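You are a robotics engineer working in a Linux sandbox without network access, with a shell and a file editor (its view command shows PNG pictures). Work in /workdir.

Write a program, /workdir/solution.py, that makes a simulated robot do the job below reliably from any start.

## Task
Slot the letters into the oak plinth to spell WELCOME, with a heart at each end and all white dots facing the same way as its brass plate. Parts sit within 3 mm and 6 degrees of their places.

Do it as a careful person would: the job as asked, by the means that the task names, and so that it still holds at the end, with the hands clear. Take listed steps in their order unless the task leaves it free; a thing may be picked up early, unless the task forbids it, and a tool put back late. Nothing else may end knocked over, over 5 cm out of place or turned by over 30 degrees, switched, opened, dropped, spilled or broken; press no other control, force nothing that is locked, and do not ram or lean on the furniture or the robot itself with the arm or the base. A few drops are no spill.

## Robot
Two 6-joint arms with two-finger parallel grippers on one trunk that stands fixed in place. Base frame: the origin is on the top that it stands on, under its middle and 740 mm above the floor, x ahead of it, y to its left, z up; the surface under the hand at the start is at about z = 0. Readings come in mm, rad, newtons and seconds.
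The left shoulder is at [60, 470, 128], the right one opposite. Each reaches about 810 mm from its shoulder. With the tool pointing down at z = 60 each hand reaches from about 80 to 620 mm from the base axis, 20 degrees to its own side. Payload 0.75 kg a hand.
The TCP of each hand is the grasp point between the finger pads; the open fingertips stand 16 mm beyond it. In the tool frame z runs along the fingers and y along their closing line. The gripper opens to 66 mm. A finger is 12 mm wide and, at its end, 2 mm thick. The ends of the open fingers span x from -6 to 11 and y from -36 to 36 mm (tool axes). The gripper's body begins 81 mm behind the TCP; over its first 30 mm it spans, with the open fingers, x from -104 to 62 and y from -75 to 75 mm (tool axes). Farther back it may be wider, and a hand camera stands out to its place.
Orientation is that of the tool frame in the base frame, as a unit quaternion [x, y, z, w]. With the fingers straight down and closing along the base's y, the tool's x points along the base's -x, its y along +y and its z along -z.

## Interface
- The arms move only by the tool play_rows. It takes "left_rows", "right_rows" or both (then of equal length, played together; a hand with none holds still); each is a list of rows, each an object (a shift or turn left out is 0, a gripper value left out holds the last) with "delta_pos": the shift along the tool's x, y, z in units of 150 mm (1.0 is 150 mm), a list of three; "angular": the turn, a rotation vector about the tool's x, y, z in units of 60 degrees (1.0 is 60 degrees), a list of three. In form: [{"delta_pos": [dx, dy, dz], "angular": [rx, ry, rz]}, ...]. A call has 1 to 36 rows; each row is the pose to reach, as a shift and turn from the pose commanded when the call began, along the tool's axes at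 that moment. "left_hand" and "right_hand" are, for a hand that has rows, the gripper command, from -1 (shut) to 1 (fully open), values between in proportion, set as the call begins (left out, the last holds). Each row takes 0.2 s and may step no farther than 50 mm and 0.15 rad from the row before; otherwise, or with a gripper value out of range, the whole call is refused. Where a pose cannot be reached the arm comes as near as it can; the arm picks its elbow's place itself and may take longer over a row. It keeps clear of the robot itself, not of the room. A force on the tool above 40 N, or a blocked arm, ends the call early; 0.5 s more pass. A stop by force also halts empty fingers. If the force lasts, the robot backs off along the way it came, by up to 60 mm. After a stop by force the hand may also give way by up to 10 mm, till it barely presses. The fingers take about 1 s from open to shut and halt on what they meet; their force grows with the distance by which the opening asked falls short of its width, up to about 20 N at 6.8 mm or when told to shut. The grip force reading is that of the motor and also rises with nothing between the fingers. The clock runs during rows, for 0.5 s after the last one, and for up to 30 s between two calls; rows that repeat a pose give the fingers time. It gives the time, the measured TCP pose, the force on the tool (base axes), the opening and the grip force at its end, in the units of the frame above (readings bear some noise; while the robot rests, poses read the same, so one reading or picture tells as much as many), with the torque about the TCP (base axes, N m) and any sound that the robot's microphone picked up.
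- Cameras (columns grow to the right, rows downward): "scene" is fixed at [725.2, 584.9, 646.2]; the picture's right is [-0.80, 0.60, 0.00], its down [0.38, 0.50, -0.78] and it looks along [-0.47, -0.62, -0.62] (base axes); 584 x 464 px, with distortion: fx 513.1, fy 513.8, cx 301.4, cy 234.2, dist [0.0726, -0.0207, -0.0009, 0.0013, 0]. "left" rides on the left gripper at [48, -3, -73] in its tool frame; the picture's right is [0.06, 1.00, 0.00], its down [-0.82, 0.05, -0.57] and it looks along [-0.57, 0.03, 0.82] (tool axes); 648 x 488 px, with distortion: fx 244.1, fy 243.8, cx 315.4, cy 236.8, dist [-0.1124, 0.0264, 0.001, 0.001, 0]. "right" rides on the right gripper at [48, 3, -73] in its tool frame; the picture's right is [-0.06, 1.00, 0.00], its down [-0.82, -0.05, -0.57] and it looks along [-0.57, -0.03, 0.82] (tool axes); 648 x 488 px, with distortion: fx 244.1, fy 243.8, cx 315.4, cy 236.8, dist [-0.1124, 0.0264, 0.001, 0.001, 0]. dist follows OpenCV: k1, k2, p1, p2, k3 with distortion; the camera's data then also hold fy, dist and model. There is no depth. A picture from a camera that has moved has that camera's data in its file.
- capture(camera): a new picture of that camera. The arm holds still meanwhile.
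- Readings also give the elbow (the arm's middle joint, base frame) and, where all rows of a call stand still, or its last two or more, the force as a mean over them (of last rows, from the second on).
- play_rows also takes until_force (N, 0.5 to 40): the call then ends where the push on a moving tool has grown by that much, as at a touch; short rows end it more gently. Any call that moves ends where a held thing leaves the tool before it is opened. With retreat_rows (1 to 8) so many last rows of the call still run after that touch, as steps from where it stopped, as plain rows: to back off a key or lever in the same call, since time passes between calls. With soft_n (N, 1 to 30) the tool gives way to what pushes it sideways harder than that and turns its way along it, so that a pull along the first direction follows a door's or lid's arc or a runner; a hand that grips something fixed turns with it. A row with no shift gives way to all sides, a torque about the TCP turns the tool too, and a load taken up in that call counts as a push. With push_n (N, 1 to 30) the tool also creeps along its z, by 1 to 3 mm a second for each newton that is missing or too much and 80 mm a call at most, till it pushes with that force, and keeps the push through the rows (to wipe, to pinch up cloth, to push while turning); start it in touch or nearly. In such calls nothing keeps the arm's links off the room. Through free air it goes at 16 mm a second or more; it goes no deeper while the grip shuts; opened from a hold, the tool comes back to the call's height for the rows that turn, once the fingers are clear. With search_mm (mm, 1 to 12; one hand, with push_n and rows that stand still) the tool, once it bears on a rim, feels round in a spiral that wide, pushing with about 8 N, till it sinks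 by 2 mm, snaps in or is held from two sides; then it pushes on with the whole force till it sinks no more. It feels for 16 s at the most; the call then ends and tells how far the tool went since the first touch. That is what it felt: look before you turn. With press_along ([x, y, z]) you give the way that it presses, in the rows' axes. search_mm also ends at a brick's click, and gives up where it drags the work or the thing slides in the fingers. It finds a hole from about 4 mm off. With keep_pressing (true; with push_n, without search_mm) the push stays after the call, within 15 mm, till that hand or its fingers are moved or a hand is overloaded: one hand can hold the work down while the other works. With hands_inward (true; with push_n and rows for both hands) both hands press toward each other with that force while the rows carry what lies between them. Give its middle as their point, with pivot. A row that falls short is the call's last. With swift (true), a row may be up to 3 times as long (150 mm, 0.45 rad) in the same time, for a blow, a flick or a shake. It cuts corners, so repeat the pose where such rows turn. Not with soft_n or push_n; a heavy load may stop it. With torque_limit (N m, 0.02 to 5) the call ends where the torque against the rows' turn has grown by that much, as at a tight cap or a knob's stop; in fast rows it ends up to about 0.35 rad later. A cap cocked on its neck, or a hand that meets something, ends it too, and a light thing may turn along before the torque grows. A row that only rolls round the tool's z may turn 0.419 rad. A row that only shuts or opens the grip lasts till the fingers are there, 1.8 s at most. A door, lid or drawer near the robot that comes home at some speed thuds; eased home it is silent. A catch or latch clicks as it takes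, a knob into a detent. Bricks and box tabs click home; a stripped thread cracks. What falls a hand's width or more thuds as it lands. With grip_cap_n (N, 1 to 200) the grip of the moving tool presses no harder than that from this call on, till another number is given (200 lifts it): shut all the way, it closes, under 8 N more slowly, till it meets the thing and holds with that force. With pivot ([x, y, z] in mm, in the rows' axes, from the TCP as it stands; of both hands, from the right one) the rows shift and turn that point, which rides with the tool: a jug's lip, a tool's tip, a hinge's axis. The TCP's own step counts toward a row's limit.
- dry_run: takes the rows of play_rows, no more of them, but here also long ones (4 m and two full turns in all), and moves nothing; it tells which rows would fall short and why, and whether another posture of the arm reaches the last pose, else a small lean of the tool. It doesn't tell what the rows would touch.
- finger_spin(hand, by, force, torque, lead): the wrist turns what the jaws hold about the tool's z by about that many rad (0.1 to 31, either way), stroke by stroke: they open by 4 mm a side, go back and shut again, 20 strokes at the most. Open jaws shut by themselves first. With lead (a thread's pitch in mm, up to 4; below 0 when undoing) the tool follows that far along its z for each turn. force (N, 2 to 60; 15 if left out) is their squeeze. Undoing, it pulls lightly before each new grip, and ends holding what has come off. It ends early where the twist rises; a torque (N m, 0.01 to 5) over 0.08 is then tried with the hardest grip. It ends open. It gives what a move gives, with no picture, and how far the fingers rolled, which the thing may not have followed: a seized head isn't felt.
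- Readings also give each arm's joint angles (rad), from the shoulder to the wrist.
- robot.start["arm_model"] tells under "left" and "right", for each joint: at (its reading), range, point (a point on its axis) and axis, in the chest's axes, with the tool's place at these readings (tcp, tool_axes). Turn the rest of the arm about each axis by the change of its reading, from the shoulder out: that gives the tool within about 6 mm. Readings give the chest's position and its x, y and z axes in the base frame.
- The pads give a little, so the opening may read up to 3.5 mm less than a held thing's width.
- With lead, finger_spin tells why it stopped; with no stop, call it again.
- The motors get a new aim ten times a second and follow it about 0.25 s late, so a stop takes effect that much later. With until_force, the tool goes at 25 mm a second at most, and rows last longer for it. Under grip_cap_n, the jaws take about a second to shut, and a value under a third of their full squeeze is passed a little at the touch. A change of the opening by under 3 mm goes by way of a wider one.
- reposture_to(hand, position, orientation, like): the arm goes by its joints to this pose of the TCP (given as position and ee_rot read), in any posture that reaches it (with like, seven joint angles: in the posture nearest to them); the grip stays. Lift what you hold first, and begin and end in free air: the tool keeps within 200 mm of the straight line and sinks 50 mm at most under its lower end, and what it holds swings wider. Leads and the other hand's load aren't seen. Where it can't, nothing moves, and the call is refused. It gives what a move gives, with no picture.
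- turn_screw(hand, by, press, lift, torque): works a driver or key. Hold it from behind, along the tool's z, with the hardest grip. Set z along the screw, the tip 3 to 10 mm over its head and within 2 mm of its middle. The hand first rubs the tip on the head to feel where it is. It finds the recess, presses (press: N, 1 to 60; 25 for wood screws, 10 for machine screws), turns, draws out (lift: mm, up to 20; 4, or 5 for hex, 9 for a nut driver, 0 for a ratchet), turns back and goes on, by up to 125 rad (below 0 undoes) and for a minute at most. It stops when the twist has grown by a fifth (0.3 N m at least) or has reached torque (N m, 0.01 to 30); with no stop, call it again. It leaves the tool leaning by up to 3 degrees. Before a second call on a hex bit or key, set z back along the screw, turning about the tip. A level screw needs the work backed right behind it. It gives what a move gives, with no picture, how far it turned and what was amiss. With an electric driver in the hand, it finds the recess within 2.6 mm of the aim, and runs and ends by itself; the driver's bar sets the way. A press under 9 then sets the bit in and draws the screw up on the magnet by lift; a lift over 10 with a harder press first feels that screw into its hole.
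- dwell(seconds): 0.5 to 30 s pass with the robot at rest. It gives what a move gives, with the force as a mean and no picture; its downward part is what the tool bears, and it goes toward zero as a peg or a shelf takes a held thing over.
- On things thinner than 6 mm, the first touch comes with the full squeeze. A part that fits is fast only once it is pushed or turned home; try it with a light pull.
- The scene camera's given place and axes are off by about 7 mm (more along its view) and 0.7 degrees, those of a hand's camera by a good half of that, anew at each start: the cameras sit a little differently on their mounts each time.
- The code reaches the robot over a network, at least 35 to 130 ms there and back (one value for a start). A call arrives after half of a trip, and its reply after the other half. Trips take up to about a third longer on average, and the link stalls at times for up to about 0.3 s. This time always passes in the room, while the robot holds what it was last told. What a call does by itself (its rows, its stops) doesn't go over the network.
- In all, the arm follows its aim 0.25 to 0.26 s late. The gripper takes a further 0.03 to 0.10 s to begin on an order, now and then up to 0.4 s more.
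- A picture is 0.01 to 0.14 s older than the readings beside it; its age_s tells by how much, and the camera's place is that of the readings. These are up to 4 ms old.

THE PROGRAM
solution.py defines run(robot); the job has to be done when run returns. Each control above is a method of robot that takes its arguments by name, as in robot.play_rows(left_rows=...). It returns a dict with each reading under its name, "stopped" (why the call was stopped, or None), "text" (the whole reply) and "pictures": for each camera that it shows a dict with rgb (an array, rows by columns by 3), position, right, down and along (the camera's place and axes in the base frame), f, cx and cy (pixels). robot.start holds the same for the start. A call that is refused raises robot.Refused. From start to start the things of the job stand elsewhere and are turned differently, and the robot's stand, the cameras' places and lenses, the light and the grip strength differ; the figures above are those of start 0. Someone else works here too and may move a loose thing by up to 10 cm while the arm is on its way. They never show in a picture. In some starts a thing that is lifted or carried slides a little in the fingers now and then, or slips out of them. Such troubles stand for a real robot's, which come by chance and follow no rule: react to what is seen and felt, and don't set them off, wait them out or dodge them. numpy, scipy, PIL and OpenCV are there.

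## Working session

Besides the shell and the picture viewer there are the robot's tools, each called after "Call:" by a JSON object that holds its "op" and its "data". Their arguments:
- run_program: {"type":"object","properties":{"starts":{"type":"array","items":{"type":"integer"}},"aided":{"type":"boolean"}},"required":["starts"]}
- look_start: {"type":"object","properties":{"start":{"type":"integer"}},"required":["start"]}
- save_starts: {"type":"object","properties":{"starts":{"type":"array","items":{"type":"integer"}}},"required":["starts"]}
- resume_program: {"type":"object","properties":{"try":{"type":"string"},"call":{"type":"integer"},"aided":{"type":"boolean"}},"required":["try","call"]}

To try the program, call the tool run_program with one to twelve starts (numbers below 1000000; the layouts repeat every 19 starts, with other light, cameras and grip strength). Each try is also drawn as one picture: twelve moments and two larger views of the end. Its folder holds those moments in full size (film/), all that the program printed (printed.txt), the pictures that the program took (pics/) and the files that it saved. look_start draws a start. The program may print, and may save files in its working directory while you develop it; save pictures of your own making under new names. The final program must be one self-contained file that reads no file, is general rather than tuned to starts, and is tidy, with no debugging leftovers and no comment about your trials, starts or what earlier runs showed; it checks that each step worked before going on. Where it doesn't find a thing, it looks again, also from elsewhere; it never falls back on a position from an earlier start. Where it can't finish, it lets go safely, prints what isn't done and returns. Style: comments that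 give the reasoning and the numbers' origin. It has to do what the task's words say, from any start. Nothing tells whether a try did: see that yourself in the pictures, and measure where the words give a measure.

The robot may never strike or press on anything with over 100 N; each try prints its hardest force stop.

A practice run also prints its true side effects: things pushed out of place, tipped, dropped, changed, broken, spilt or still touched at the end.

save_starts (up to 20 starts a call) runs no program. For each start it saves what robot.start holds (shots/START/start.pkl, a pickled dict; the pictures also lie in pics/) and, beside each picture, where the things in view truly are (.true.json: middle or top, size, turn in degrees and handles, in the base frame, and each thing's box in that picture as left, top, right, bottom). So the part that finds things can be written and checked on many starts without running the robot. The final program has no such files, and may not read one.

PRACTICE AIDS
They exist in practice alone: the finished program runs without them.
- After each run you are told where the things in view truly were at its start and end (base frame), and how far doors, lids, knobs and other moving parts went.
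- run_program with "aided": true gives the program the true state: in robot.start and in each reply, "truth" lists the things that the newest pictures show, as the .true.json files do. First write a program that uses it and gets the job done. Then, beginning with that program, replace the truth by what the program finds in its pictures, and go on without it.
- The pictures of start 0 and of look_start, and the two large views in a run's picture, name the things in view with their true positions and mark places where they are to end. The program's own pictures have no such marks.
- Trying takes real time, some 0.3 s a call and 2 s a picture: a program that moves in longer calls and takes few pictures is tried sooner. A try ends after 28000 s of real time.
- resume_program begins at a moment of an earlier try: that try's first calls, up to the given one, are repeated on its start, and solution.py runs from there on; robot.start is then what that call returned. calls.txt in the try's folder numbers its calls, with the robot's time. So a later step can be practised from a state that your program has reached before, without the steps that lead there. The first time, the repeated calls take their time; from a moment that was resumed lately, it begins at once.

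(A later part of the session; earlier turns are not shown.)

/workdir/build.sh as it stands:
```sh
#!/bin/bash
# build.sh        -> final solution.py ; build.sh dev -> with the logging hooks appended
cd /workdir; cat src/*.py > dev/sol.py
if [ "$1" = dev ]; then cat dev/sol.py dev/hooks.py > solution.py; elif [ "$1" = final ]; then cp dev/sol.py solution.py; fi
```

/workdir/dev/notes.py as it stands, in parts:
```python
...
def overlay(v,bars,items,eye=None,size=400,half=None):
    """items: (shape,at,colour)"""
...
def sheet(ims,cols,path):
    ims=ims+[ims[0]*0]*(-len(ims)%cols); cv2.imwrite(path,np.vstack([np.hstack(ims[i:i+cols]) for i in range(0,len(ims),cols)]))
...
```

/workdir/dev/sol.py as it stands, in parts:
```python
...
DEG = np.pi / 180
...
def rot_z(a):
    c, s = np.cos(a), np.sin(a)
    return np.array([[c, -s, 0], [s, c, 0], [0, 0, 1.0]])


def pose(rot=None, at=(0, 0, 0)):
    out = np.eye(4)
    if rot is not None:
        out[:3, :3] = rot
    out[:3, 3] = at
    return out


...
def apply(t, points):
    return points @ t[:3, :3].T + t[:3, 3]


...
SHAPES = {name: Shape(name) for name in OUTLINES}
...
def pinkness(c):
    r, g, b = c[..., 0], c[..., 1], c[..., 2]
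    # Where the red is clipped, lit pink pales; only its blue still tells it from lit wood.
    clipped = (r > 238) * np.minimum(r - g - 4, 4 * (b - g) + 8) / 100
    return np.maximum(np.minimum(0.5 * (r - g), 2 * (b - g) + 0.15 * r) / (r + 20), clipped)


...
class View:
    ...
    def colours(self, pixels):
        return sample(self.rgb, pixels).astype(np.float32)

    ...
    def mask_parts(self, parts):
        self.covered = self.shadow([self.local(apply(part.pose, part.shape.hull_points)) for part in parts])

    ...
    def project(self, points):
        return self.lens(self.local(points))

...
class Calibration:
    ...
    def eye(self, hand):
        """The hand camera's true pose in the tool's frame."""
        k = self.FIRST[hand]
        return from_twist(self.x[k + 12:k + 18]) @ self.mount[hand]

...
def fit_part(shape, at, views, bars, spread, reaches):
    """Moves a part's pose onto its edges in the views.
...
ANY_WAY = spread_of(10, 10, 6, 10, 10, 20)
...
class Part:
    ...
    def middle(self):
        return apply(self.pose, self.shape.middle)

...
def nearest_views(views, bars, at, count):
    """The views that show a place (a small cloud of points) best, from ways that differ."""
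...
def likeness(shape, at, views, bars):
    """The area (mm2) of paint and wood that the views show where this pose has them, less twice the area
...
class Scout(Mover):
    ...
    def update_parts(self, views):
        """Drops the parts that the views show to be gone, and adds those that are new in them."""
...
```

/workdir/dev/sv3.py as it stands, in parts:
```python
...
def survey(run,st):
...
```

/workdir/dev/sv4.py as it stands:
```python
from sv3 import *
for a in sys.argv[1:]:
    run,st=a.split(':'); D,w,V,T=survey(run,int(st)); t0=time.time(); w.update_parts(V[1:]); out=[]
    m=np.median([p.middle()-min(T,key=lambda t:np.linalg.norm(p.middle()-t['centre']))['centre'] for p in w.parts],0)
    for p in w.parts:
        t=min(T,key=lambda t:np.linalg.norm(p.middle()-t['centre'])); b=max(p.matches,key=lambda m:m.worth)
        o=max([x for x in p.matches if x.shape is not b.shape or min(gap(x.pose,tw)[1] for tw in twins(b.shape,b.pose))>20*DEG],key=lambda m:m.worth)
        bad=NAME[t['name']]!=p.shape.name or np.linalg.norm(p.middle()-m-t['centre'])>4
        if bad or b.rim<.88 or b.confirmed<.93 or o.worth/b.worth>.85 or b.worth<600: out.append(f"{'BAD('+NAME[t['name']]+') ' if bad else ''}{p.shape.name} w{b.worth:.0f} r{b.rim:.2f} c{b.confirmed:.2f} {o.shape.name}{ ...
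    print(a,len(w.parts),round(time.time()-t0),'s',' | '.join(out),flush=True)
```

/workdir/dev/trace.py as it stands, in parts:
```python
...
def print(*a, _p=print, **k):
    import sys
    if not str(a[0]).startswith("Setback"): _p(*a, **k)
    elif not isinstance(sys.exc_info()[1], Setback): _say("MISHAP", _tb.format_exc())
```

```bash
cd /workdir; cat src/50*.py
```

```text
# ---------------------------------------------------------------------------
# The plinth and the two holders ("bars"), and the calibration that they give
# ---------------------------------------------------------------------------

class Bar:
    """A wooden bar with a row of sockets.  Its x runs along it; its origin is on the table."""

    def __init__(self, number, size, count, pitch, mouth):
        self.number = number
        self.size = np.array(size, float)
        self.top = self.size[2]
        self.sockets = (np.arange(count) - (count - 1) / 2) * pitch
        self.mouth = np.array(mouth)
        self.pose = None
        # Points on the edges of the top face, with normals that lead off that face.
        rims = [self.outline(0.0, self.size[:2] / 2, 7.0, 1)]
        rims += [self.outline(x, self.mouth / 2, 7.0, -1) for x in self.sockets]
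        self.points = np.concatenate([rim[0] for rim in rims])
        self.normals = np.concatenate([rim[1] for rim in rims])

    def outline(self, middle, half, spacing, sense):
        points, normals = [], []
        for axis in (0, 1):
            for sign in (1, -1):
                for s in np.linspace(3 - half[axis], half[axis] - 3, max(3, int(2 * half[axis] / spacing))):
                    point, normal = np.array([middle, 0, self.top]), np.zeros(3)
                    point[axis] += s
                    point[1 - axis] += sign * half[1 - axis]
                    normal[1 - axis] = sign * sense
                    points.append(point)
                    normals.append(normal)
        return np.array(points), np.array(normals)

    def box(self):
        return shifted(self.pose, UP * self.top / 2), self.size / 2

    def holds(self, part):
        """Whether a part's tenon is in the bar."""
        return np.all(np.abs(apply(inverse(self.pose), part.pose[:3, 3])) < self.size / [2, 4, 1] - 4)

    def seat(self, k):
        """The pose of a part that sits in socket k."""
        return self.pose @ pose(at=(self.sockets[k], 0, self.top - SOCKET_DEPTH))

    def edges_in(self, view, margin):
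        """The edge points that lie in the picture: their numbers, places in the camera's frame, pixels, normals."""
        relative = inverse(view.pose) @ self.pose
        points = apply(relative, self.points)
        # Seen at under 10 degrees, the top's edges run into one another.
        steep = -unit(points) @ relative[:3, 2] > np.sin(10 * DEG)
        pixels = view.lens(points)
        hidden = (sample(view.covered, pixels) > 0) | np.isin(view.kind_at(pixels), list(PAINTED.values()))
        keep = steep & view.shows(points, margin) & ~hidden
        outward = self.normals[keep] @ relative[:3, :3].T
        pixels, normals, slope = view.edge_normals(points[keep], np.cross(outward, relative[:3, 2]), outward)
        return np.flatnonzero(keep), points[keep], pixels, normals, slope

    def match(self, view, reach):
        """Pairs the edge points with steps from lit wood to something darker that is not a part."""
        index, _, pixels, normals, _ = self.edges_in(view, reach + 3)
        offset, fall = find_steps(view, GLOW, pixels, normals, reach)
        found = pixels + offset[:, None] * normals
        on, off = view.colours(found - 2 * normals), view.colours(found + 2 * normals)
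        good = (fall > 8) & (on @ GLOW > 70) & may_be_wood(on) & ~any_paint(off)
        return index[good], found[good], normals[good], offset[good]

    def agreement(self, view):
        """How many edge points are found where they should be, and how many are in the picture; each for the
        edges that face along the bar and for those that face across it.

        Only edges whose side is hidden count: the foot of a lit side is easily taken for its top.
        """
        telling = np.sum(self.normals * (self.points - apply(inverse(self.pose), view.pose[:3, 3])), 1) > 0
        counts = telling[:, None] & (self.normals[:, :2] != 0)
        index, _, _, offset = self.match(view, 3)
        return counts[index[np.abs(offset) < 1]].sum(0), counts[self.edges_in(view, 6)[0]].sum(0)


def lit_wood(rgb):
    colours = rgb.astype(np.float32)
    return (colours @ GLOW) * ~any_paint(colours) * (may_be_wood(colours) | (woodness(colours) > -0.02))


def laid_flat(views, points):
    """The mean log brightness of wood at points, and where any view shows them."""
    total, weights = np.zeros((2,) + points.shape[:-1], np.float32)
    for view in views:
        local = view.local(points)
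        colours = view.colours(view.lens(local))
        # Near and steep views show the sockets best.
        weight = view.shows(local) * ~any_paint(colours) * (1e3 * view.pose[2, 3] / np.sum(local ** 2, -1)) ** 2
        total += weight * np.log(np.maximum(colours @ GLOW, 0) * np.where(may_be_wood(colours), 1, 0.6) + 20)
        weights += weight
    return total / np.maximum(weights, 1e-9), weights > 0


def find_bars(bars, views):
    """The (x, y, yaw) of the plinth and of each holder, or None where it doesn't show."""
    cell = 4.0
    grid = np.stack(np.meshgrid(np.arange(40, 760, cell), np.arange(-660, 660, cell)), -1)
    spots, free = [], np.ones(grid.shape[:2], bool)
    for bar, count in ((bars[0], 1), (bars[1], 2)):
        light, known = laid_flat(views, np.dstack([grid, np.full(grid.shape[:2], bar.top)]))
        known = (known & free).astype(np.float32)
        best, best_yaw = np.zeros((2,) + known.shape)
        for yaw in np.arange(0, 180, 2.5) * DEG:
            span = (np.abs(rot_z(yaw)[:2, :2]) @ (bar.size[:2] / 2 + 16) / cell).astype(int)
            local = np.abs(np.stack(np.meshgrid(*[np.arange(-n, n + 1) * cell for n in span]), -1) @ rot_z(yaw)[:2, :2])
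            beyond = (local - bar.size[:2] / 2).max(-1)
            off_socket = np.maximum(np.abs(local[..., :1] - bar.sockets).min(-1) - bar.mouth[0] / 2,
                                    local[..., 1] - bar.mouth[1] / 2)
            zones = ((beyond < -2) & (off_socket > 3), off_socket < -1, (beyond > 2) & (beyond < 16))
            shares, sums = ([cv2.filter2D(image, -1, zone.astype(np.float32) / zone.sum(), borderType=cv2.BORDER_CONSTANT)
                             for zone in zones] for image in (known, known * light))
            top, sockets, table = np.array(sums) / (np.array(shares) + 1e-3)
            # The top is lighter than its sockets and than the table round it.
            score = np.sqrt(np.maximum(top - sockets, 0) * np.maximum(top - table, 0)) * np.minimum(*shares[:2])
            best, best_yaw = np.maximum(best, score), np.where(score > best, yaw, best_yaw)
        for _ in range(count):
            peak = np.unravel_index(np.argmax(best * free), best.shape)
            # A bar in full view scores 0.5 to 0.8.
            spots.append(np.r_[grid[peak], best_yaw[peak]] if best[peak] > 0.35 else None)
            if spots[-1] is not None:
                local = np.abs((grid - grid[peak]) @ rot_z(best_yaw[peak])[:2, :2])
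                free &= np.any(local > (bar.size[:2] / 2 + 6 if count == 1 else bar.size[:2] - 12), -1)
    return spots


def make_bars():
    """The plinth, then the holders: size, number of sockets, their pitch and mouth, as measured."""
    return [Bar(0, (530, 72, 30), 9, 57.0, (29.6, 19.7)),
            Bar(1, (390, 52, 20), 5, 80.0, (31.1, 20.6)),
            Bar(2, (390, 52, 20), 5, 80.0, (31.1, 20.6))]


# What a view makes of the calibration, and for each bar how many edge points it then finds, of how many.
Fit = namedtuple("Fit", "x cov slack found sought")


class Calibration:
    """Where the cameras, the hands and the bars truly are.

    An arm's readings are off mainly by a fixed amount in each joint, at its foot
    and in its camera's mount.  Those 18 numbers for each arm, the scene camera's
    error and the bars' places are fitted together to the bars' edges in all
    pictures, which leaves about 0.5 mm and 0.1 degrees.
    """

    FIRST = {"right": 0, "left": 18, "scene": 36}
    FIRST_BAR = 42
    # What a single picture may differ from that model by.
    SLACK = np.r_[[0.5] * 3, [0.12 * DEG] * 3]
    # Neighbouring edge points err alike, so each counts as if it were this coarse (px).
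    EDGE_NOISE = 1.2

    def __init__(self, start):
        self.bars = []
        self.x = np.zeros(self.FIRST_BAR + 9)
        self.mount = {}
        spread = np.eye(len(self.x))
        # The task gives 2 to 6 degrees at the tool; nearly all of it arises in the wrist.
        joints = np.array([1.2, 0.7, 0.7, 2.8, 2.8, 2.8]) * DEG
        for hand, k in ((hand, self.FIRST[hand]) for hand in HANDS):
            tool, slope = jacobian(hand, np.array(start["arm_model"][hand]["at"])[REAL_JOINTS])
            self.mount[hand] = inverse(tool) @ camera_pose(start["pictures"][hand])
            # Joints, foot and mount; the task gives about 4 mm and 0.4 degrees for the mount.
            block = np.diag(np.r_[joints, [6.0] * 3, [0.5 * DEG] * 3, [3.0] * 3, [0.35 * DEG] * 3])
            # The fingertips are off by millimetres only, so the foot makes up for the joints there.
            block[6:9, :6] = -tool[:3, :3] @ slope[:3] * joints
            spread[k:k + 18, k:k + 18] = block
        spread[36:42, 36:42] = np.diag(np.r_[6.0, 6.0, 10.0, [0.8 * DEG] * 3])
        self.first_cov = spread @ spread.T
        self.mean, self.cov = self.x.copy(), self.first_cov.copy()

    def bar_slice(self, bar):
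        return slice(self.FIRST_BAR + 3 * bar.number, self.FIRST_BAR + 3 * bar.number + 3)

    def loosen(self, bar, by):
        """The bar may have moved by so many mm, at its middle or at its ends."""
        s = self.bar_slice(bar)
        self.cov[s, s] += np.diag([by, by, by / 250]) ** 2

    def put_bar(self, bar, spot, doubt):
        self.x[self.bar_slice(bar)] = self.mean[self.bar_slice(bar)] = spot
        self.loosen(bar, doubt)
        if bar not in self.bars:
            self.bars.append(bar)
        self.place_bars()

    def place_bars(self):
        for bar in self.bars:
            x, y, yaw = self.x[self.bar_slice(bar)]
            bar.pose = pose(rot_z(yaw), (x, y, 0))

    def reopen(self):
        """Forgets what single views have taught, before all of them are fitted at once."""
        self.cov = self.first_cov.copy()
        self.mean[:self.FIRST_BAR] = 0
        for bar in self.bars:
            self.loosen(bar, 100.0)

    def foot(self, hand):
        k = self.FIRST[hand]
        return shifted(from_twist(self.x[k + 6:k + 12]), SHOULDER[hand]) @ pose(at=-SHOULDER[hand])

    def offsets(self, hand):
        return self.x[self.FIRST[hand]:self.FIRST[hand] + 6]

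    def tool(self, hand, q):
        """The tool's true pose at the joint readings q."""
        return self.foot(hand) @ forward(hand, q + self.offsets(hand))

    def joints(self, hand, tools):
        """The joint readings at which the tool truly has this pose, or each of an array of poses."""
        return backward(hand, inverse(self.foot(hand)) @ tools) - self.offsets(hand)

    def eye(self, hand):
        """The hand camera's true pose in the tool's frame."""
        k = self.FIRST[hand]
        return from_twist(self.x[k + 12:k + 18]) @ self.mount[hand]

    def place(self, view):
        """Sets the view's pose; returns the camera's twist for a change of each fitted number."""
        k = self.FIRST[view.camera]
        slope = np.zeros((6, len(self.x)))
        if view.camera == "scene":
            camera = view.read @ from_twist(self.x[k:k + 6])
            slope[:, k:k + 6] = np.eye(6)
        else:
            hand = view.camera
            # The camera's own reading is finer than that of the joints.
            rest = inverse(forward(hand, view.joints) @ self.mount[hand]) @ view.read
            tool, by_joint = jacobian(hand, view.joints + self.offsets(hand))
            camera = self.foot(hand) @ tool @ self.eye(hand) @ rest
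            from_tool = adjoint(inverse(self.eye(hand)))
            slope[:, k:k + 6] = from_tool @ by_joint
            slope[:, k + 6:k + 12] = adjoint(inverse(shifted(camera, -SHOULDER[hand] - self.x[k + 6:k + 9])))
            slope[:, k + 12:k + 18] = from_tool
        view.pose = camera @ from_twist(view.slack)
        return slope

    def doubt(self, view):
        """By how many pixels the bars may be off in this view."""
        slope = self.place(view)
        cov = np.zeros((6, 6))
        for bar in self.bars:
            relative = slope.copy()
            relative[:, self.bar_slice(bar)] -= adjoint(inverse(shifted(view.pose, -bar.pose[:3, 3])))[:, [0, 1, 5]]
            cov += relative @ self.cov @ relative.T / len(self.bars)
        height = max(view.pose[2, 3], 100.0)
        return view.focal[0] * np.sqrt(np.trace(cov[:3, :3]) / height ** 2 + np.trace(cov[3:, 3:]))

    def swing(self, view, span):
        """Tries all turns of a view up to span, and keeps the one that shows the bars best."""
        parts = [bar.edges_in(view, -10) for bar in self.bars]
        points, pixels, normals, slope = (np.concatenate([p[i] for p in parts]) for i in (1, 2, 3, 4))
        pivot = np.zeros(3) if view.camera == "scene" else inverse(self.eye(view.camera))[:3, 3]
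        flow = np.einsum("nij,njk->nik", slope, np.stack([np.cross(points - pivot, e) for e in np.eye(3)], -1))
        steps = np.arange(-span, span + 1e-6, 3.4 / view.focal[0])
        turns = np.array(np.meshgrid(steps, steps, steps)).reshape(3, -1).T
        wood = cv2.GaussianBlur(lit_wood(view.rgb), (0, 0), 2.0)
        moved = pixels[::2] + np.einsum("nik,wk->wni", flow[::2], turns)
        step = sample(wood, moved - 3 * normals[::2]) - sample(wood, moved + 3 * normals[::2])
        turn = turns[np.argmax((step.clip(-40, 40) * view.inside(moved)).sum(1))]
        view.slack = to_twist(from_twist(view.slack) @ from_twist(np.r_[pivot, turn]) @ pose(at=-pivot))
        self.place(view)

    def fit(self, views, reaches):
        """Gauss-Newton over all numbers, with the edges sought anew within each of the reaches (px)."""
        prior = np.linalg.inv(self.cov)
        for reach in reaches:
            for view in views:
                self.place(view)
            matches = [[bar.match(view, reach) for bar in self.bars] for view in views]
            for _ in range(2):
                info, pull, own = prior.copy(), prior @ (self.mean - self.x), []
                for view, match in zip(views, matches):
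                    h, g = self.normal_equations(view, match, reach)
                    # The view's own slack is solved for and dropped (Schur complement).
                    gain = np.linalg.solve(h[:6, :6], np.c_[h[:6, 6:], g[:6]])
                    info += h[6:, 6:] - h[6:, :6] @ gain[:, :-1]
                    pull += g[6:] - h[6:, :6] @ gain[:, -1]
                    own.append(gain)
                step = np.linalg.solve(info, pull)
                self.x += step
                for view, gain in zip(views, own):
                    view.slack = view.slack + gain[:, -1] - gain[:, :-1] @ step
                self.place_bars()
        for view in views:
            self.place(view)
        return np.linalg.inv(info)

    def normal_equations(self, view, match, reach):
        slope = self.place(view)
        rows, misses = [], []
        for bar, (index, found, normals, _) in zip(self.bars, match):
            world = apply(bar.pose, bar.points[index])
            points = view.local(world)
            pixels, lens = view.lens_slope(points)
            across = np.einsum("ni,nij->nj", normals, lens)
            by_camera = np.c_[-across, np.cross(across, points)]
            by_all = by_camera @ slope
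            across = across @ view.pose[:3, :3].T
            by_all[:, self.bar_slice(bar)] = np.c_[across[:, :2], np.cross(world - bar.pose[:3, 3], across)[:, 2]]
            rows.append(np.c_[by_camera, by_all])
            misses.append(np.sum((found - pixels) * normals, 1))
        rows, miss = np.concatenate(rows), np.concatenate(misses)
        weight = 1 / (1 + (3 * miss / reach) ** 2) ** 2 / self.EDGE_NOISE ** 2
        h, g = rows.T @ (rows * weight[:, None]), rows.T @ (weight * miss)
        h[:6, :6] += np.diag(self.SLACK ** -2)
        g[:6] -= view.slack * self.SLACK ** -2
        return h, g

    def commit(self, cov):
        """What was fitted becomes the prior for later pictures."""
        self.mean, self.cov = self.x.copy(), (cov + cov.T) / 2

    def learn(self, view, reaches, loose=()):
        """Fits one more view, with some bars free to have moved.  Returns the result, but doesn't keep it."""
        cov = self.cov.copy()
        for bar in loose:
            self.loosen(bar, 8.0)
        fitted_cov = self.fit([view], reaches)
        found, sought = np.stack([bar.agreement(view) for bar in self.bars], 1)
        result = Fit(self.x.copy(), fitted_cov, view.slack, found, sought)
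        self.keep(view, Fit(self.mean, cov, np.zeros(6), None, None))
        return result

    def keep(self, view, fit):
        self.x, view.slack = fit.x.copy(), fit.slack
        self.commit(fit.cov)
        self.place_bars()
        self.place(view)

    def tie(self, view, swing):
        """Brings a survey's view into line with the bars and learns from it, unless they then fail to agree with it."""
        doubt = self.doubt(view)
        if sum(len(bar.edges_in(view, 6)[0]) for bar in self.bars) < 30:
            return False
        if doubt > 5 and swing:
            self.swing(view, min(2.0 * doubt, 46) / view.focal[0])
        fit = self.learn(view, (8, 8, 5, 3, 2) if doubt > 2.5 else (4, 2))
        agrees = fit.found.sum() > 0.4 * fit.sought.sum()
        if agrees:
            self.keep(view, fit)
        return agrees

    def absorb(self, view):
        """Learns from a later view, and follows the bars, which slide at a push of a few newtons.

        Returns False if a bar is clearly not where it was, nor near there.
        """
        fit = self.learn(view, (5, 3, 2))
        # A bar that is in its place has 90 % or more of its edge points found.
        astray = np.any(fit.found + 1.5 < 0.75 * fit.sought, 1)
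        if astray.any():
            second = self.learn(view, (18, 12, 8, 5, 3, 2), list(itertools.compress(self.bars, astray)))
            if (second.found.sum() > fit.found.sum() + 2
                    and np.all((second.found + 1 > 0.7 * second.sought)[astray])):
                fit = second
        if fit.found.sum() > 0.5 * fit.sought.sum():
            self.keep(view, fit)
        return not np.any((fit.sought > 15) & (fit.found < 0.25 * fit.sought))
```

```bash
cd /workdir; rm -f dev/DROP; ./build.sh dev
```

```text
(no output)
```

Call:
{"op": "run_program", "data": {"starts": [110,111,112,113,96,97], "aided": true}}

```text
start 110: the program ran to its end; ended at 537 s after 316 calls; force stops 0; side effects: none; picture: runs/022_start110/film.png
truly, at the start (base frame, mm): oak plinth middle [500.0, -77.0, 15.0], turned 83.0 degrees; dotted heart middle [284.0, -328.0, 31.0], turned 59.0 degrees; dotted double-you letter middle [335.0, 215.0, 46.0], turned 90.0 degrees; dotted ee letter middle [398.0, -378.0, 40.0], turned -14.0 degrees; dotted ell letter middle [208.0, 182.0, 40.0], turned -39.0 degrees; dotted cee letter middle [255.0, -123.0, 40.0], turned -106.0 degrees; dotted oh letter middle [258.0, 26.0, 40.0], turned -52.0 degrees; dotted em letter middle [465.0, -466.0, 40.0], turned -4.0 degrees; dotted ee letter middle [438.0, 240.0, 40.0], turned 14.0 degrees; dotted heart middle [335.0, 55.0, 37.0], turned 90.0 degrees; dotted tee letter middle [335.0, -215.0, 46.0], turned 90.0 degrees; letter holder middle [335.0, 135.0, 10.0], turned 90.0 degrees; letter holder middle [335.0, -295.0, 10.0], turned 90.0 degrees
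truly, at the end (base frame, mm): oak plinth middle [500.0, -77.0, 15.0], turned 83.0 degrees; dotted heart middle [472.0, -304.0, 47.0], turned 83.0 degrees; dotted double-you letter middle [478.0, -246.0, 56.0], turned 83.0 degrees; dotted ee letter middle [486.0, -190.0, 56.0], turned 83.0 degrees; dotted ell letter middle [493.0, -134.0, 56.0], turned 83.0 degrees; dotted cee letter middle [500.0, -77.0, 56.0], turned 83.0 degrees; dotted oh letter middle [507.0, -21.0, 56.0], turned 83.0 degrees; dotted em letter middle [513.0, 37.0, 56.0], turned 83.0 degrees; dotted ee letter middle [521.0, 92.0, 56.0], turned 82.0 degrees; dotted heart middle [527.0, 150.0, 47.0], turned 83.0 degrees; letter holder middle [335.0, -295.0, 10.0], turned 90.0 degrees; dotted tee letter middle [335.0, -215.0, 46.0], turned 90.0 degrees
Done: all nine parts are seated.

start 111: the program ran to its end; ended at 613 s after 303 calls; force stops 0; side effects: none; picture: runs/022_start111/film.png
truly, at the start (base frame, mm): oak plinth middle [376.0, -121.0, 15.0], turned 94.0 degrees; dotted heart middle [128.0, -231.0, 31.0], turned -129.0 degrees; dotted double-you letter middle [262.0, 204.0, 46.0], turned 90.0 degrees; dotted ee letter middle [142.0, -377.0, 48.0], turned -165.0 degrees; dotted ell letter middle [168.0, -57.0, 40.0], turned -66.0 degrees; dotted cee letter middle [263.0, -146.0, 46.0], turned 89.0 degrees; dotted oh letter middle [262.0, -36.0, 46.0], turned 90.0 degrees; dotted em letter middle [375.0, -460.0, 40.0], turned -34.0 degrees; dotted ee letter middle [127.0, 300.0, 40.0], turned 101.0 degrees; dotted heart middle [262.0, 44.0, 37.0], turned 90.0 degrees; letter holder middle [262.0, 124.0, 10.0], turned 90.0 degrees; dotted tee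 letter middle [261.0, -226.0, 46.0], turned 89.0 degrees; letter holder middle [260.0, -306.0, 10.0], turned 89.0 degrees
truly, at the end (base frame, mm): oak plinth middle [376.0, -121.0, 15.0], turned 94.0 degrees; dotted heart middle [393.0, -349.0, 47.0], turned 94.0 degrees; dotted double-you letter middle [389.0, -291.0, 56.0], turned 94.0 degrees; dotted ee letter middle [384.0, -235.0, 56.0], turned 95.0 degrees; dotted ell letter middle [380.0, -179.0, 56.0], turned 94.0 degrees; dotted cee letter middle [376.0, -122.0, 56.0], turned 94.0 degrees; dotted oh letter middle [372.0, -64.0, 56.0], turned 94.0 degrees; dotted em letter middle [367.0, -8.0, 56.0], turned 94.0 degrees; dotted ee letter middle [363.0, 49.0, 56.0], turned 95.0 degrees; dotted heart middle [360.0, 106.0, 47.0], turned 94.0 degrees; letter holder middle [260.0, -306.0, 10.0], turned 89.0 degrees; dotted tee letter middle [261.0, -226.0, 46.0], turned 89.0 degrees
Done: all nine parts are seated.

start 112: the program ran to its end; ended at 689 s after 368 calls; force stops 0; side effects: none; picture: runs/022_start112/film.png
truly, at the start (base frame, mm): oak plinth middle [416.0, -73.0, 15.0], turned 91.0 degrees; dotted heart middle [285.0, -295.0, 37.0], turned 90.0 degrees; dotted double-you letter middle [170.0, 102.0, 40.0], turned -21.0 degrees; dotted ee letter middle [85.0, -350.0, 40.0], turned 170.0 degrees; dotted ell letter middle [104.0, 44.0, 40.0], turned 148.0 degrees; dotted cee letter middle [340.0, -134.0, 40.0], turned 101.0 degrees; dotted oh letter middle [233.0, -88.0, 40.0], turned -85.0 degrees; dotted em letter middle [329.0, -543.0, 40.0], turned -128.0 degrees; dotted ee letter middle [360.0, 266.0, 40.0], turned -145.0 degrees; dotted heart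 middle [335.0, 70.0, 31.0], turned 69.0 degrees; dotted tee letter middle [285.0, -215.0, 46.0], turned 90.0 degrees; letter holder middle [285.0, 135.0, 10.0], turned 90.0 degrees; letter holder middle [285.0, -295.0, 10.0], turned 90.0 degrees
truly, at the end (base frame, mm): oak plinth middle [416.0, -73.0, 15.0], turned 91.0 degrees; dotted heart middle [422.0, -302.0, 47.0], turned 91.0 degrees; dotted double-you letter middle [420.0, -245.0, 56.0], turned 91.0 degrees; dotted ee letter middle [419.0, -187.0, 56.0], turned 92.0 degrees; dotted ell letter middle [418.0, -130.0, 56.0], turned 91.0 degrees; dotted cee letter middle [416.0, -73.0, 56.0], turned 92.0 degrees; dotted oh letter middle [415.0, -16.0, 56.0], turned 91.0 degrees; dotted em letter middle [414.0, 41.0, 56.0], turned 91.0 degrees; dotted ee letter middle [412.0, 98.0, 56.0], turned 92.0 degrees; dotted heart middle [411.0, 155.0, 47.0], turned 92.0 degrees; letter holder middle [285.0, -295.0, 10.0], turned 90.0 degrees; dotted tee letter middle [285.0, -215.0, 46.0], turned 90.0 degrees
Done: all nine parts are seated.

start 113: the program ran to its end; ended at 600 s after 294 calls; force stops 0; side effects: none; picture: runs/022_start113/film.png
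truly, at the start (base frame, mm): oak plinth middle [533.0, -104.0, 15.0], turned -96.0 degrees; dotted heart middle [385.0, -345.0, 37.0], turned 90.0 degrees; dotted double-you letter middle [340.0, 168.0, 40.0], turned 160.0 degrees; dotted ee letter middle [239.0, -273.0, 40.0], turned 68.0 degrees; dotted ell letter middle [179.0, -79.0, 40.0], turned -21.0 degrees; dotted cee letter middle [385.0, -185.0, 46.0], turned 90.0 degrees; dotted oh letter middle [271.0, -103.0, 40.0], turned 82.0 degrees; dotted em letter middle [537.0, -435.0, 40.0], turned 91.0 degrees; dotted ee letter middle [256.0, 223.0, 40.0], turned 43.0 degrees; dotted heart middle [413.0, 25.0, 37.0], turned 87.0 degrees; letter holder middle [417.0, 105.0, 10.0], turned 87.0 degrees; dotted tee letter middle [385.0, -265.0, 46.0], turned 90.0 degrees; letter holder middle [385.0, -345.0, 10.0], turned 90.0 degrees
truly, at the end (base frame, mm): oak plinth middle [534.0, -104.0, 15.0], turned -96.0 degrees; dotted heart middle [511.0, -331.0, 47.0], turned -96.0 degrees; dotted double-you letter middle [550.0, 66.0, 56.0], turned -96.0 degrees; dotted ee letter middle [517.0, -274.0, 56.0], turned -96.0 degrees; dotted ell letter middle [539.0, -47.0, 56.0], turned -95.0 degrees; dotted cee letter middle [534.0, -104.0, 56.0], turned -96.0 degrees; dotted oh letter middle [528.0, -160.0, 56.0], turned -96.0 degrees; dotted em letter middle [522.0, -218.0, 56.0], turned -96.0 degrees; dotted ee letter middle [545.0, 9.0, 56.0], turned -96.0 degrees; dotted heart middle [557.0, 123.0, 47.0], turned -96.0 degrees; letter holder middle [385.0, -345.0, 10.0], turned 90.0 degrees; dotted tee letter middle [385.0, -265.0, 46.0], turned 90.0 degrees
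Done: all nine parts are seated.

start 96: the program ran to its end; ended at 1023 s after 493 calls; force stops 0; side effects: none; picture: runs/022_start96/film.png
truly, at the start (base frame, mm): oak plinth middle [414.0, -113.0, 15.0], turned 92.0 degrees; dotted heart middle [333.0, -378.0, 31.0], turned 87.0 degrees; dotted double-you letter middle [378.0, 213.0, 40.0], turned -104.0 degrees; dotted ee letter middle [382.0, -427.0, 40.0], turned 59.0 degrees; dotted ell letter middle [218.0, -33.0, 40.0], turned -79.0 degrees; dotted cee letter middle [224.0, -168.0, 40.0], turned 53.0 degrees; dotted oh letter middle [220.0, -101.0, 40.0], turned 105.0 degrees; dotted em letter middle [361.0, -519.0, 40.0], turned -30.0 degrees; dotted ee letter middle [200.0, 189.0, 40.0], turned 122.0 degrees; dotted heart middle [285.0, 5.0, 37.0], turned 90.0 degrees; letter holder middle [285.0, 85.0, 10.0], turned 90.0 degrees; dotted tee letter middle [285.0, -265.0, 46.0], turned 90.0 degrees; letter holder middle [285.0, -345.0, 10.0], turned 90.0 degrees
truly, at the end (base frame, mm): oak plinth middle [414.0, -113.0, 15.0], turned 92.0 degrees; dotted heart middle [333.0, -378.0, 31.0], turned 87.0 degrees; dotted double-you letter middle [422.0, -284.0, 56.0], turned 93.0 degrees; dotted ee letter middle [419.0, -227.0, 56.0], turned 92.0 degrees; dotted ell letter middle [417.0, -170.0, 56.0], turned 94.0 degrees; dotted cee letter middle [414.0, -113.0, 56.0], turned 92.0 degrees; dotted oh letter middle [412.0, -56.0, 56.0], turned 92.0 degrees; dotted em letter middle [410.0, 2.0, 56.0], turned 92.0 degrees; dotted ee letter middle [406.0, 57.0, 56.0], turned 92.0 degrees; dotted heart middle [424.0, -341.0, 47.0], turned 92.0 degrees; letter holder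 middle [285.0, -345.0, 10.0], turned 90.0 degrees; dotted tee letter middle [285.0, -265.0, 46.0], turned 90.0 degrees
Not done: heart (socket 1), heart (socket 9) not seated.

start 97: the program ran to its end; ended at 592 s after 302 calls; force stops 0; side effects: none; picture: runs/022_start97/film.png
truly, at the start (base frame, mm): oak plinth middle [506.0, -69.0, 15.0], turned -96.0 degrees; dotted heart middle [244.0, -197.0, 31.0], turned 138.0 degrees; dotted double-you letter middle [218.0, 272.0, 40.0], turned -165.0 degrees; dotted ee letter middle [241.0, -350.0, 40.0], turned 173.0 degrees; dotted ell letter middle [240.0, 204.0, 40.0], turned 166.0 degrees; dotted cee letter middle [290.0, -89.0, 40.0], turned 25.0 degrees; dotted oh letter middle [395.0, -14.0, 46.0], turned 97.0 degrees; dotted em letter middle [469.0, -422.0, 40.0], turned -126.0 degrees; dotted ee letter middle [303.0, 406.0, 40.0], turned -56.0 degrees; dotted heart middle [231.0, 44.0, 31.0], turned 136.0 degrees; letter holder middle [376.0, 145.0, 10.0], turned 97.0 degrees; dotted tee letter middle [335.0, -215.0, 46.0], turned 90.0 degrees; letter holder middle [335.0, -295.0, 10.0], turned 90.0 degrees
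truly, at the end (base frame, mm): oak plinth middle [508.0, -70.0, 15.0], turned -97.0 degrees; dotted heart middle [482.0, -296.0, 47.0], turned -97.0 degrees; dotted double-you letter middle [527.0, 100.0, 56.0], turned -96.0 degrees; dotted ee letter middle [488.0, -240.0, 56.0], turned -97.0 degrees; dotted ell letter middle [514.0, -13.0, 56.0], turned -97.0 degrees; dotted cee letter middle [508.0, -71.0, 56.0], turned -97.0 degrees; dotted oh letter middle [502.0, -127.0, 56.0], turned -97.0 degrees; dotted em letter middle [494.0, -184.0, 56.0], turned -96.0 degrees; dotted ee letter middle [521.0, 43.0, 56.0], turned -97.0 degrees; dotted heart middle [533.0, 157.0, 47.0], turned -97.0 degrees; letter holder middle [335.0, -295.0, 10.0], turned 90.0 degrees; dotted tee letter middle [335.0, -215.0, 46.0], turned 90.0 degrees
Done: all nine parts are seated.
```

```bash
cd /workdir; python dev/sum.py 022; grep -v -E 'glide| look | note | check' runs/022_start96/log.txt | cut -c1-190 | head -120
```

```text
022_start96 SURVEY@57 SURVEY@97 mv0 M->6r O->5r E->7l C->4r ~ w L->3r E->2r W->1l(t) W->1r SURVEY@311 SURVEY@356 SURVEY@397 heart->0l(t) mv2 mv2 ~ [411 way down is not clear] again(t) [422 heart doesn't look as expected] search heart->0rB(t) heart->0r [481 heart doesn't look as expected] search END@493 real 1100 

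022_start97 SURVEY@46 L->3l w E->2l ~ w C->4r ~ [101 way down is not clear] again(t) C->4r ~ [123 way down is not clear] again(t) C->4r W->1l w heart->0l O->5r M->6r w E->7r heart->8r w END@302 real 688 

022_start110 SURVEY@46 O->5r M->6r(t) M->6l E->7l C->4r heart->8l L->3l(t) L->3r E->2r W->1r heart->0r END@316 real 607 

022_start111 SURVEY@49 M->6r E->7l [94 something is in hand's way] m again ~ O->5r heart->8l C->4r ~ w f L->3r E->2r [214 E doesn't look as expected] search E->2r ~ w f ~ W->1r heart->0r END@303 real 751 

022_start112 SURVEY@63 O->5r M->6r ~ w C->4r E->7l L->3r heart->8l E->2rB(t) [253 E doesn't look as expected] search E->2l(t) E->2r W->1r heart->0r END@368 real 741 

022_start113 SURVEY@51 E->2l w L->3r ~ ~ W->1l heart->0l(t) heart->0l w f C->4r ~ w O->5r M->6r E->7r ~ heart->8r END@294 real 674 

[57] SURVEY ['[ 416.1 -114.9    0. ] yaw 93 up [  0   0 100]', '[ 289.  -347.6    0. ] yaw 90 up [  0   0 100]', '[286.   82.1   0. ] yaw 90 up [  0   0 100]']
[57]     O [ 222.8 -104.2   -0.1] yaw 106 up [  1  -1 100] 0.4
[57]     C [ 226.8 -171.7   -0.4] yaw 53 up [  0   0 100] inf
[57]     E [200.4 185.1   0.2] yaw 122 up [ -1   0 100] inf
[57]     E [ 386.1 -428.9    0.4] yaw 60 up [  0   0 100] inf
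[57]     M [ 366.5 -520.9    0.7] yaw -29 up [  1   0 100] 0.3
[57]     W [378.7 211.    0.4] yaw -104 up [  0   1 100] 0.7
[57]     L [220.  -37.    0.1] yaw -80 up [  0   1 100] inf
[57]     T [ 288.3 -267.6    6.3] yaw 90 up [  0   0 100] 0.9
[97] SURVEY ['[ 416.2 -114.9    0. ] yaw 93 up [  0   0 100]', '[ 289.1 -347.6    0. ] yaw 90 up [  0   0 100]', '[286.1  82.    0. ] yaw 90 up [  0   0 100]']
[97]     O [ 222.8 -104.2   -0.1] yaw 106 up [  1  -1 100] 0.4
[97]     C [ 226.8 -171.7   -0.4] yaw 53 up [  0   0 100] inf
[97]     E [200.4 185.1   0.2] yaw 122 up [ -1   0 100] inf
[97]     E [ 386.1 -428.9    0.4] yaw 60 up [  0   0 100] inf
[97]     M [ 366.5 -520.9    0.7] yaw -29 up [  1   0 100] 0.3
[97]     W [378.7 211.    0.4] yaw -104 up [  0   1 100] 0.7
[97]     L [220.  -37.    0.1] yaw -80 up [  0   1 100] inf
[97]     T [ 288.4 -267.7    6.3] yaw 90 up [  0   0 100] 0.9
[100]   MOVED 0 [ 0.1 -1.6 -0.2]
[100] DOTS M 0.26 1.13
[100] PICK M->6 right A pad [-1.  0. 45.] x [-1.   0.  -0.3] lean 15>15 cost 1.4 SEAT
[103]   locate M [-0.  -0.1  0.3 -0.1  0.3 -0.6] share 0.98 TRUTH d [ 5.4 -2.   0.4] dyaw -0.0 tilt 0 (est 0.1)
[107]   held 17.2 26.7 off plan [0.1 0.  0.8 0.  0.2 0. ]
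[121]   locate M [ 0.6 -0.5  0.4 -0.3  0.3 -0.2] share 0.97 TRUTH d [ 1.  -2.3 -0.1] dyaw 0.7 tilt 0 (est 0.4)
[125] DOTS O 0.44 1.34
[125] PICK O->5 right A pad [-17.   0.  45.] x [-1.  0.  0.] lean 1>0 cost 1.1 SEAT
[128]   locate O [-0.5  0.1  0.2  0.   0.1 -0.3] share 0.88 TRUTH d [ 2.6 -4.  -0.4] dyaw 1.0 tilt 0 (est 0.5)
[132]   held 17.5 27.4 off plan [-0.7  0.   0.5  0.  -0.   0. ]
[144]   locate O [-0.1 -0.1  0.1 -0.2 -0.   0. ] share 0.96 TRUTH d [ 1.6 -2.4 -0.4] dyaw 0.9 tilt 0 (est 0.2)
[144] PICK E->7 left A pad [-11.   0.  43.] x [ 1.   0.  -0.3] lean 15>15 cost 1.2 SEAT
[148]   locate E [-0.1  0.2  0.2 -0.1 -0.   0.5] share 0.88 TRUTH d [ 0.1 -3.9 -0.1] dyaw 0.1 tilt 0 (est 0.4)
[152]   held 17.2 26.9 off plan [1.1 0.  2.  0.  0.1 0. ]
[165]   locate E [-0.6  0.3  0.1 -0.2  0.1  0.2] share 0.91 TRUTH d [ 1.5 -2.  -0.4] dyaw 0.9 tilt 0 (est 0.2)
[165] PICK C->4 right A pad [-17.   0.  43.] x [-1.  0.  0.] lean 0>0 cost 1.0 SEAT
[168]   locate C [ 0.1  0.2  0.3 -0.2  0.2  0.4] share 0.96 TRUTH d [ 2.7 -3.5 -0.7] dyaw 0.5 tilt 0 (est 0.1)
[172]   held 17.2 26.9 off plan [0.5 0.  1.2 0.  0.1 0. ]
[180]   WIGGLE [ 0.3 -2.3 -0.4] F [-6.1 -7.  -1. ]
[185]   locate C [-0.2  0.7  0.1 -0.1 -0.  -0.2] share 0.96 TRUTH d [ 1.5 -2.5 -0.4] dyaw 0.6 tilt 0 (est 0.1)
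[185] PICK L->3 right A pad [-13.   0.  41.] x [1. 0. 0.] lean 0>0 cost 0.8 SEAT
[187]   locate L [ 0.  -0.1  0.2 -0.1 -0.2  1.2] share 0.96 TRUTH d [ 1.6 -3.8 -0.2] dyaw 0.3 tilt 0 (est 0.5)
[191]   held 17.0 27.2 off plan [-1.1  0.   0.7  0.   0.1  0. ]
[206]   locate L [ 0.2  0.1  0.2 -0.  -0.3  1. ] share 0.96 TRUTH d [ 2.1 -2.6 -0.3] dyaw -0.2 tilt 0 (est 0.3)
[206] PICK E->2 right A pad [-13.   0.  41.] x [-1.  0.  0.] lean 0>0 cost 0.8 SEAT
[208]   locate E [-0.6 -0.2  0.3 -0.2 -0.1 -0.3] share 0.90 TRUTH d [ 3.9 -2.5  0.2] dyaw 0.5 tilt 0 (est 0.1)
[212]   held 17.0 26.6 off plan [1.4 0.  2.4 0.  0.1 0. ]
[225]   locate E [-0.2  0.6  0.2 -0.3 -0.  -0.1] share 0.96 TRUTH d [ 3.1 -2.4 -0.3] dyaw 0.8 tilt 0 (est 0.3)
[225] PICK W->1 left A pad [-9.  0. 31.] x [-1.  0.  0.] lean 0>0 cost 5.1 [170.   0.   0.] yaw 30 up [  0   0 100]
[228]   locate W [ 0.5 -0.5  0.2 -0.1 -0.1 -0.3] share 0.97 TRUTH d [-0.1 -2.4  0.1] dyaw -0.1 tilt 0 (est 0.3)
[232]   held 17.2 26.9 off plan [ 1.   0.  -0.2  0.   0.   0. ]
[243]   locate W [ 0.2  1.   0.2 -0.1 -0.3 -0.9] share 0.96 TRUTH d [ 1.4 -3.1 -0.3] dyaw 0.1 tilt 0 (est 0.4)
[244] PICK W->1 right A pad [-9.  0. 31.] x [-1.  0.  0.] lean 0>0 cost 0.6 SEAT
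[247]   locate W [-0.2  0.4  0.1  0.2 -0.  -0.1] share 0.96 TRUTH d [ 1.1 -3.  -0.2] dyaw 0.0 tilt 0 (est 0.3)
[251]   held 17.2 27.2 off plan [0.9 0.  1.8 0.  0.2 0. ]
[265]   locate W [-0.4 -0.1  0.3 -0.2  0.2 -0.1] share 0.96 TRUTH d [ 2.6 -1.9 -0.2] dyaw -0.3 tilt 0 (est 0.3)
[311] SURVEY ['[ 416.3 -114.9    0. ] yaw 93 up [  0   0 100]', '[ 289.1 -347.6    0. ] yaw 90 up [  0   0 100]', '[286.2  82.    0. ] yaw 90 up [  0   0 100]']
[311]     O [413.6 -58.1  16.1] yaw 93 up [  0   0 100] 1.3
[311]     C [ 415.6 -115.1   16.1] yaw 93 up [  0   0 100] inf
[311]     E [407.6  55.2  16.1] yaw 93 up [  0   0 100] inf
[311]     E [ 421.3 -229.    16.2] yaw 93 up [  0   0 100] inf
[311]     M [411.1  -0.5  16.4] yaw 93 up [  0   0 100] 1.1
[311]     W [ 424.8 -286.1   16.3] yaw 93 up [  0   0 100] 0.7
[311]     L [ 418.9 -171.6   16.2] yaw 94 up [  1   0 100] inf
[311]     T [ 288.4 -267.7    6.3] yaw 90 up [  0   0 100] 0.9
[356] SURVEY ['[ 416.2 -115.     0. ] yaw 93 up [  0   0 100]', '[ 289.1 -347.7    0. ] yaw 90 up [  0   0 100]', '[286.1  81.9   0. ] yaw 90 up [  0   0 100]']
[356]     O [413.6 -58.1  16.1] yaw 93 up [  0   0 100] 1.3
[356]     C [ 415.5 -115.2   16.1] yaw 93 up [  0   0 100] inf
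[356]     E [407.5  55.2  16.1] yaw 93 up [  0   0 100] inf
[356]     E [ 421.2 -229.    16.2] yaw 93 up [  0   0 100] inf
[356]     M [411.1  -0.5  16.4] yaw 93 up [  0   0 100] 1.1
[356]     W [ 424.7 -286.1   16.3] yaw 93 up [  0   0 100] 0.7
[356]     L [ 418.9 -171.7   16.2] yaw 94 up [  1   0 100] inf
[356]     T [ 288.3 -267.7    6.3] yaw 90 up [  0   0 100] 0.9
[397] SURVEY ['[ 416.2 -115.     0. ] yaw 93 up [  0   0 100]', '[ 288.9 -347.5    0. ] yaw 90 up [  0   0 100]', '[286.2  82.1   0. ] yaw 90 up [  0   0 100]']
[397]     O [413.6 -58.1  16.1] yaw 93 up [  0   0 100] 1.3
[397]     C [ 415.5 -115.2   16.1] yaw 93 up [  0   0 100] inf
[397]     E [407.6  55.2  16.1] yaw 93 up [  0   0 100] inf
[397]     E [ 421.2 -229.    16.2] yaw 93 up [  0   0 100] inf
[397]     M [411.1  -0.5  16.4] yaw 93 up [  0   0 100] 1.1
[397]     W [ 424.7 -286.1   16.3] yaw 93 up [  0   0 100] 0.7
[397]     L [ 418.9 -171.7   16.2] yaw 94 up [  1   0 100] inf
[397]     T [ 288.3 -267.6    6.3] yaw 90 up [  0   0 100] 0.9
[397]     heart [287.5 -35.2  69.2] yaw -91 up [-88   2 -47] 0.0
[399] DOTS heart 0.0 1.0
[399] PICK heart->0 left A pad [-13.   0.  35.] x [0.7 0.  0.7] lean 73>45 cost 11.5 [170.   0.   0.] yaw -135 up [  0   0 100]
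[404]   locate heart [0. 0. 0. 0. 0. 0.] share 0.60 TRUTH d [  1.7 -12.5  17.6] dyaw 179.2 tilt 0 (est 117.9)
[407]   MOVED 2 [ 7.4 -0.8 -0.1]
[408]   held 17.2 26.8 off plan [-0.3  0.   0.1  0.  -0.1  0. ]
[411]   MOVED 2 [-8.2  1.1  0. ]
[411] SETBACK the way down is not clear
[412] PUT again [170.   0.   0.] yaw 180 up [  0   0 100] cost 6.9
[422]   locate heart [0. 0. 0. 0. 0. 0.] share 0.08 
[423] SEARCH [170.    0.   31.3]
[433]    found [('heart', '[105.4  58.8   9.2] yaw -174 up [   4 -100    0]', np.float64(2.4))] total 9
[437] PICK heart->0 right B pad [ 0. -4. 48.] x [-0.   0.8  0.6] lean 53>38 cost 11.8 [170.   0.   0.] yaw 45 up [  0   0 100]
[440]   locate heart [ 0.3 -0.1 -0.6  0.1 -0.1  0.1] share 0.50 TRUTH d [ 1.4 -2.7  0.3] dyaw 1.0 tilt 90 (est 90.1)
[444]   held 47.8 26.2 off plan [ 0.2  0.   0.8  0.  -0.1  0. ]
[457]   locate heart [-2.4  1.   0.1 -0.1 -0.1  1.9] share 0.86 TRUTH d [ 1.5 -3.9  0.4] dyaw -0.1 tilt 0 (est 0.1)
[459] PICK heart->0 right A pad [-1.  0. 41.] x [1. 0. 0.] lean 0>0 cost 0.9 SEAT
[463]   locate heart [-0.3  0.   0.1 -0.1  0.2  0.2] share 0.78 TRUTH d [ 1.3 -4.   0.5] dyaw 0.1 tilt 0 (est 0.2)
[468]   held 17.0 27.2 off plan [0.4 0.  0.1 0.  0.  0. ]
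[481]   locate heart [0. 0. 0. 0. 0. 0.] share 0.41 TRUTH d [ 3.6 -1.5  0.3] dyaw 0.8 tilt 0 (est 0.0)
[482] SEARCH [ 427.6 -342.5   47.3]
[491]    found [] total 8
[493] END real 1100
```

```bash
cd /workdir/dev; cat > hv.py <<'E'
# hv.py RUN:START... : the hearts in the survey's nearest views, with the pixel kinds
from sv3 import *
import copy
ims=[]
for a in sys.argv[1:]:
    run,st=a.split(':'); D,w,V,T=survey(run,int(st)); cal=w.cal; w.update_parts(V[1:])
    m=np.median([p.middle()-min(T,key=lambda t:np.linalg.norm(p.middle()-t['centre']))['centre'] for p in w.parts],0)
    for v in V: v.mask_parts([])
    for t in T:
        if 'heart' not in t['name']: continue
        S=SHAPES['heart']; at=pose(rot_z(t['yaw']*DEG),t['centre']+m-S.middle)
        vs=nearest_views(V[1:],cal.bars,apply(at,S.middle)+25*np.r_[np.eye(3),-np.eye(3)],8)
        at,rim=fit_part(S,at,vs[:5],cal.bars,ANY_WAY,(8,5,3))
        print(a,t['centre'],rim,likeness(S,at,vs,cal.bars),[round(float(likeness(S,at,[v],cal.bars)[1]),2) for v in vs])
        for v in vs:
            c=v.colours(v.project(apply(at,S.paint_points))); print('    ',v.camera,np.percentile(c,[20,50,80],axis=0).round().astype(int).tolist(),np.percentile(pinkness(c),[20,50,80]).round(2))
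        vs=(vs*8)[:8]
        ims+=[overlay(v,cal.bars,[],size=200) if 0 else overlay(v,cal.bars,[(S,at,(255,0,0))],size=200) for v in vs]
        for v in vs:
            v=copy.copy(v); v.rgb=np.array([[0,0,0],[150,100,40],[0,200,0],[255,100,200],[255,255,255]],np.uint8)[v.kinds]; ims.append(overlay(v,cal.bars,[(S,at,(255,0,0))],size=200))
sheet(ims,8,'../v/hold.png')
E
python hv.py 022:96
```

```text
022:96 [333.0, -378.0, 31.0] 0.679144385026738 (np.float64(420.53954097056686), np.float64(0.6872415735978006)) [0.94, 0.51, 0.69, 0.51, 0.94, 0.61]
     right [[235, 160, 170], [244, 199, 212], [246, 221, 233]] [0.15 0.21 0.4 ]
     right [[213, 145, 156], [225, 177, 189], [228, 196, 207]] [0.06 0.09 0.15]
     right [[143, 77, 73], [155, 83, 80], [222, 165, 175]] [0.07 0.09 0.12]
     right [[205, 127, 138], [217, 163, 175], [220, 196, 205]] [0.05 0.11 0.17]
     left [[134, 72, 72], [167, 92, 94], [232, 149, 157]] [0.08 0.16 0.19]
     left [[166, 101, 96], [234, 150, 152], [251, 194, 198]] [0.08 0.15 0.24]
022:96 [285.0, 5.0, 37.0] 0.7762237762237763 (np.float64(421.63965504797136), np.float64(0.7596157264662619)) [0.94, 0.88, 0.82, 0.67, 0.75, 0.41, 0.89, 0.28]
     left [[161, 80, 89], [253, 174, 184], [255, 188, 198]] [0.17 0.48 0.52]
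     left [[236, 150, 156], [246, 168, 174], [249, 179, 182]] [0.15 0.24 0.32]
     right [[230, 161, 168], [236, 169, 178], [239, 190, 201]] [0.12 0.14 0.21]
     right [[148, 86, 89], [231, 189, 201], [234, 219, 228]] [0.03 0.09 0.17]
     left [[157, 93, 86], [190, 112, 112], [246, 169, 173]] [0.05 0.12 0.34]
     right [[135, 81, 80], [202, 138, 142], [226, 204, 213]] [0.03 0.08 0.14]
     left [[244, 151, 156], [254, 186, 192], [255, 213, 215]] [0.14 0.24 0.4 ]
     right [[196, 122, 120], [228, 194, 200], [231, 216, 221]] [0.02 0.04 0.11]
```

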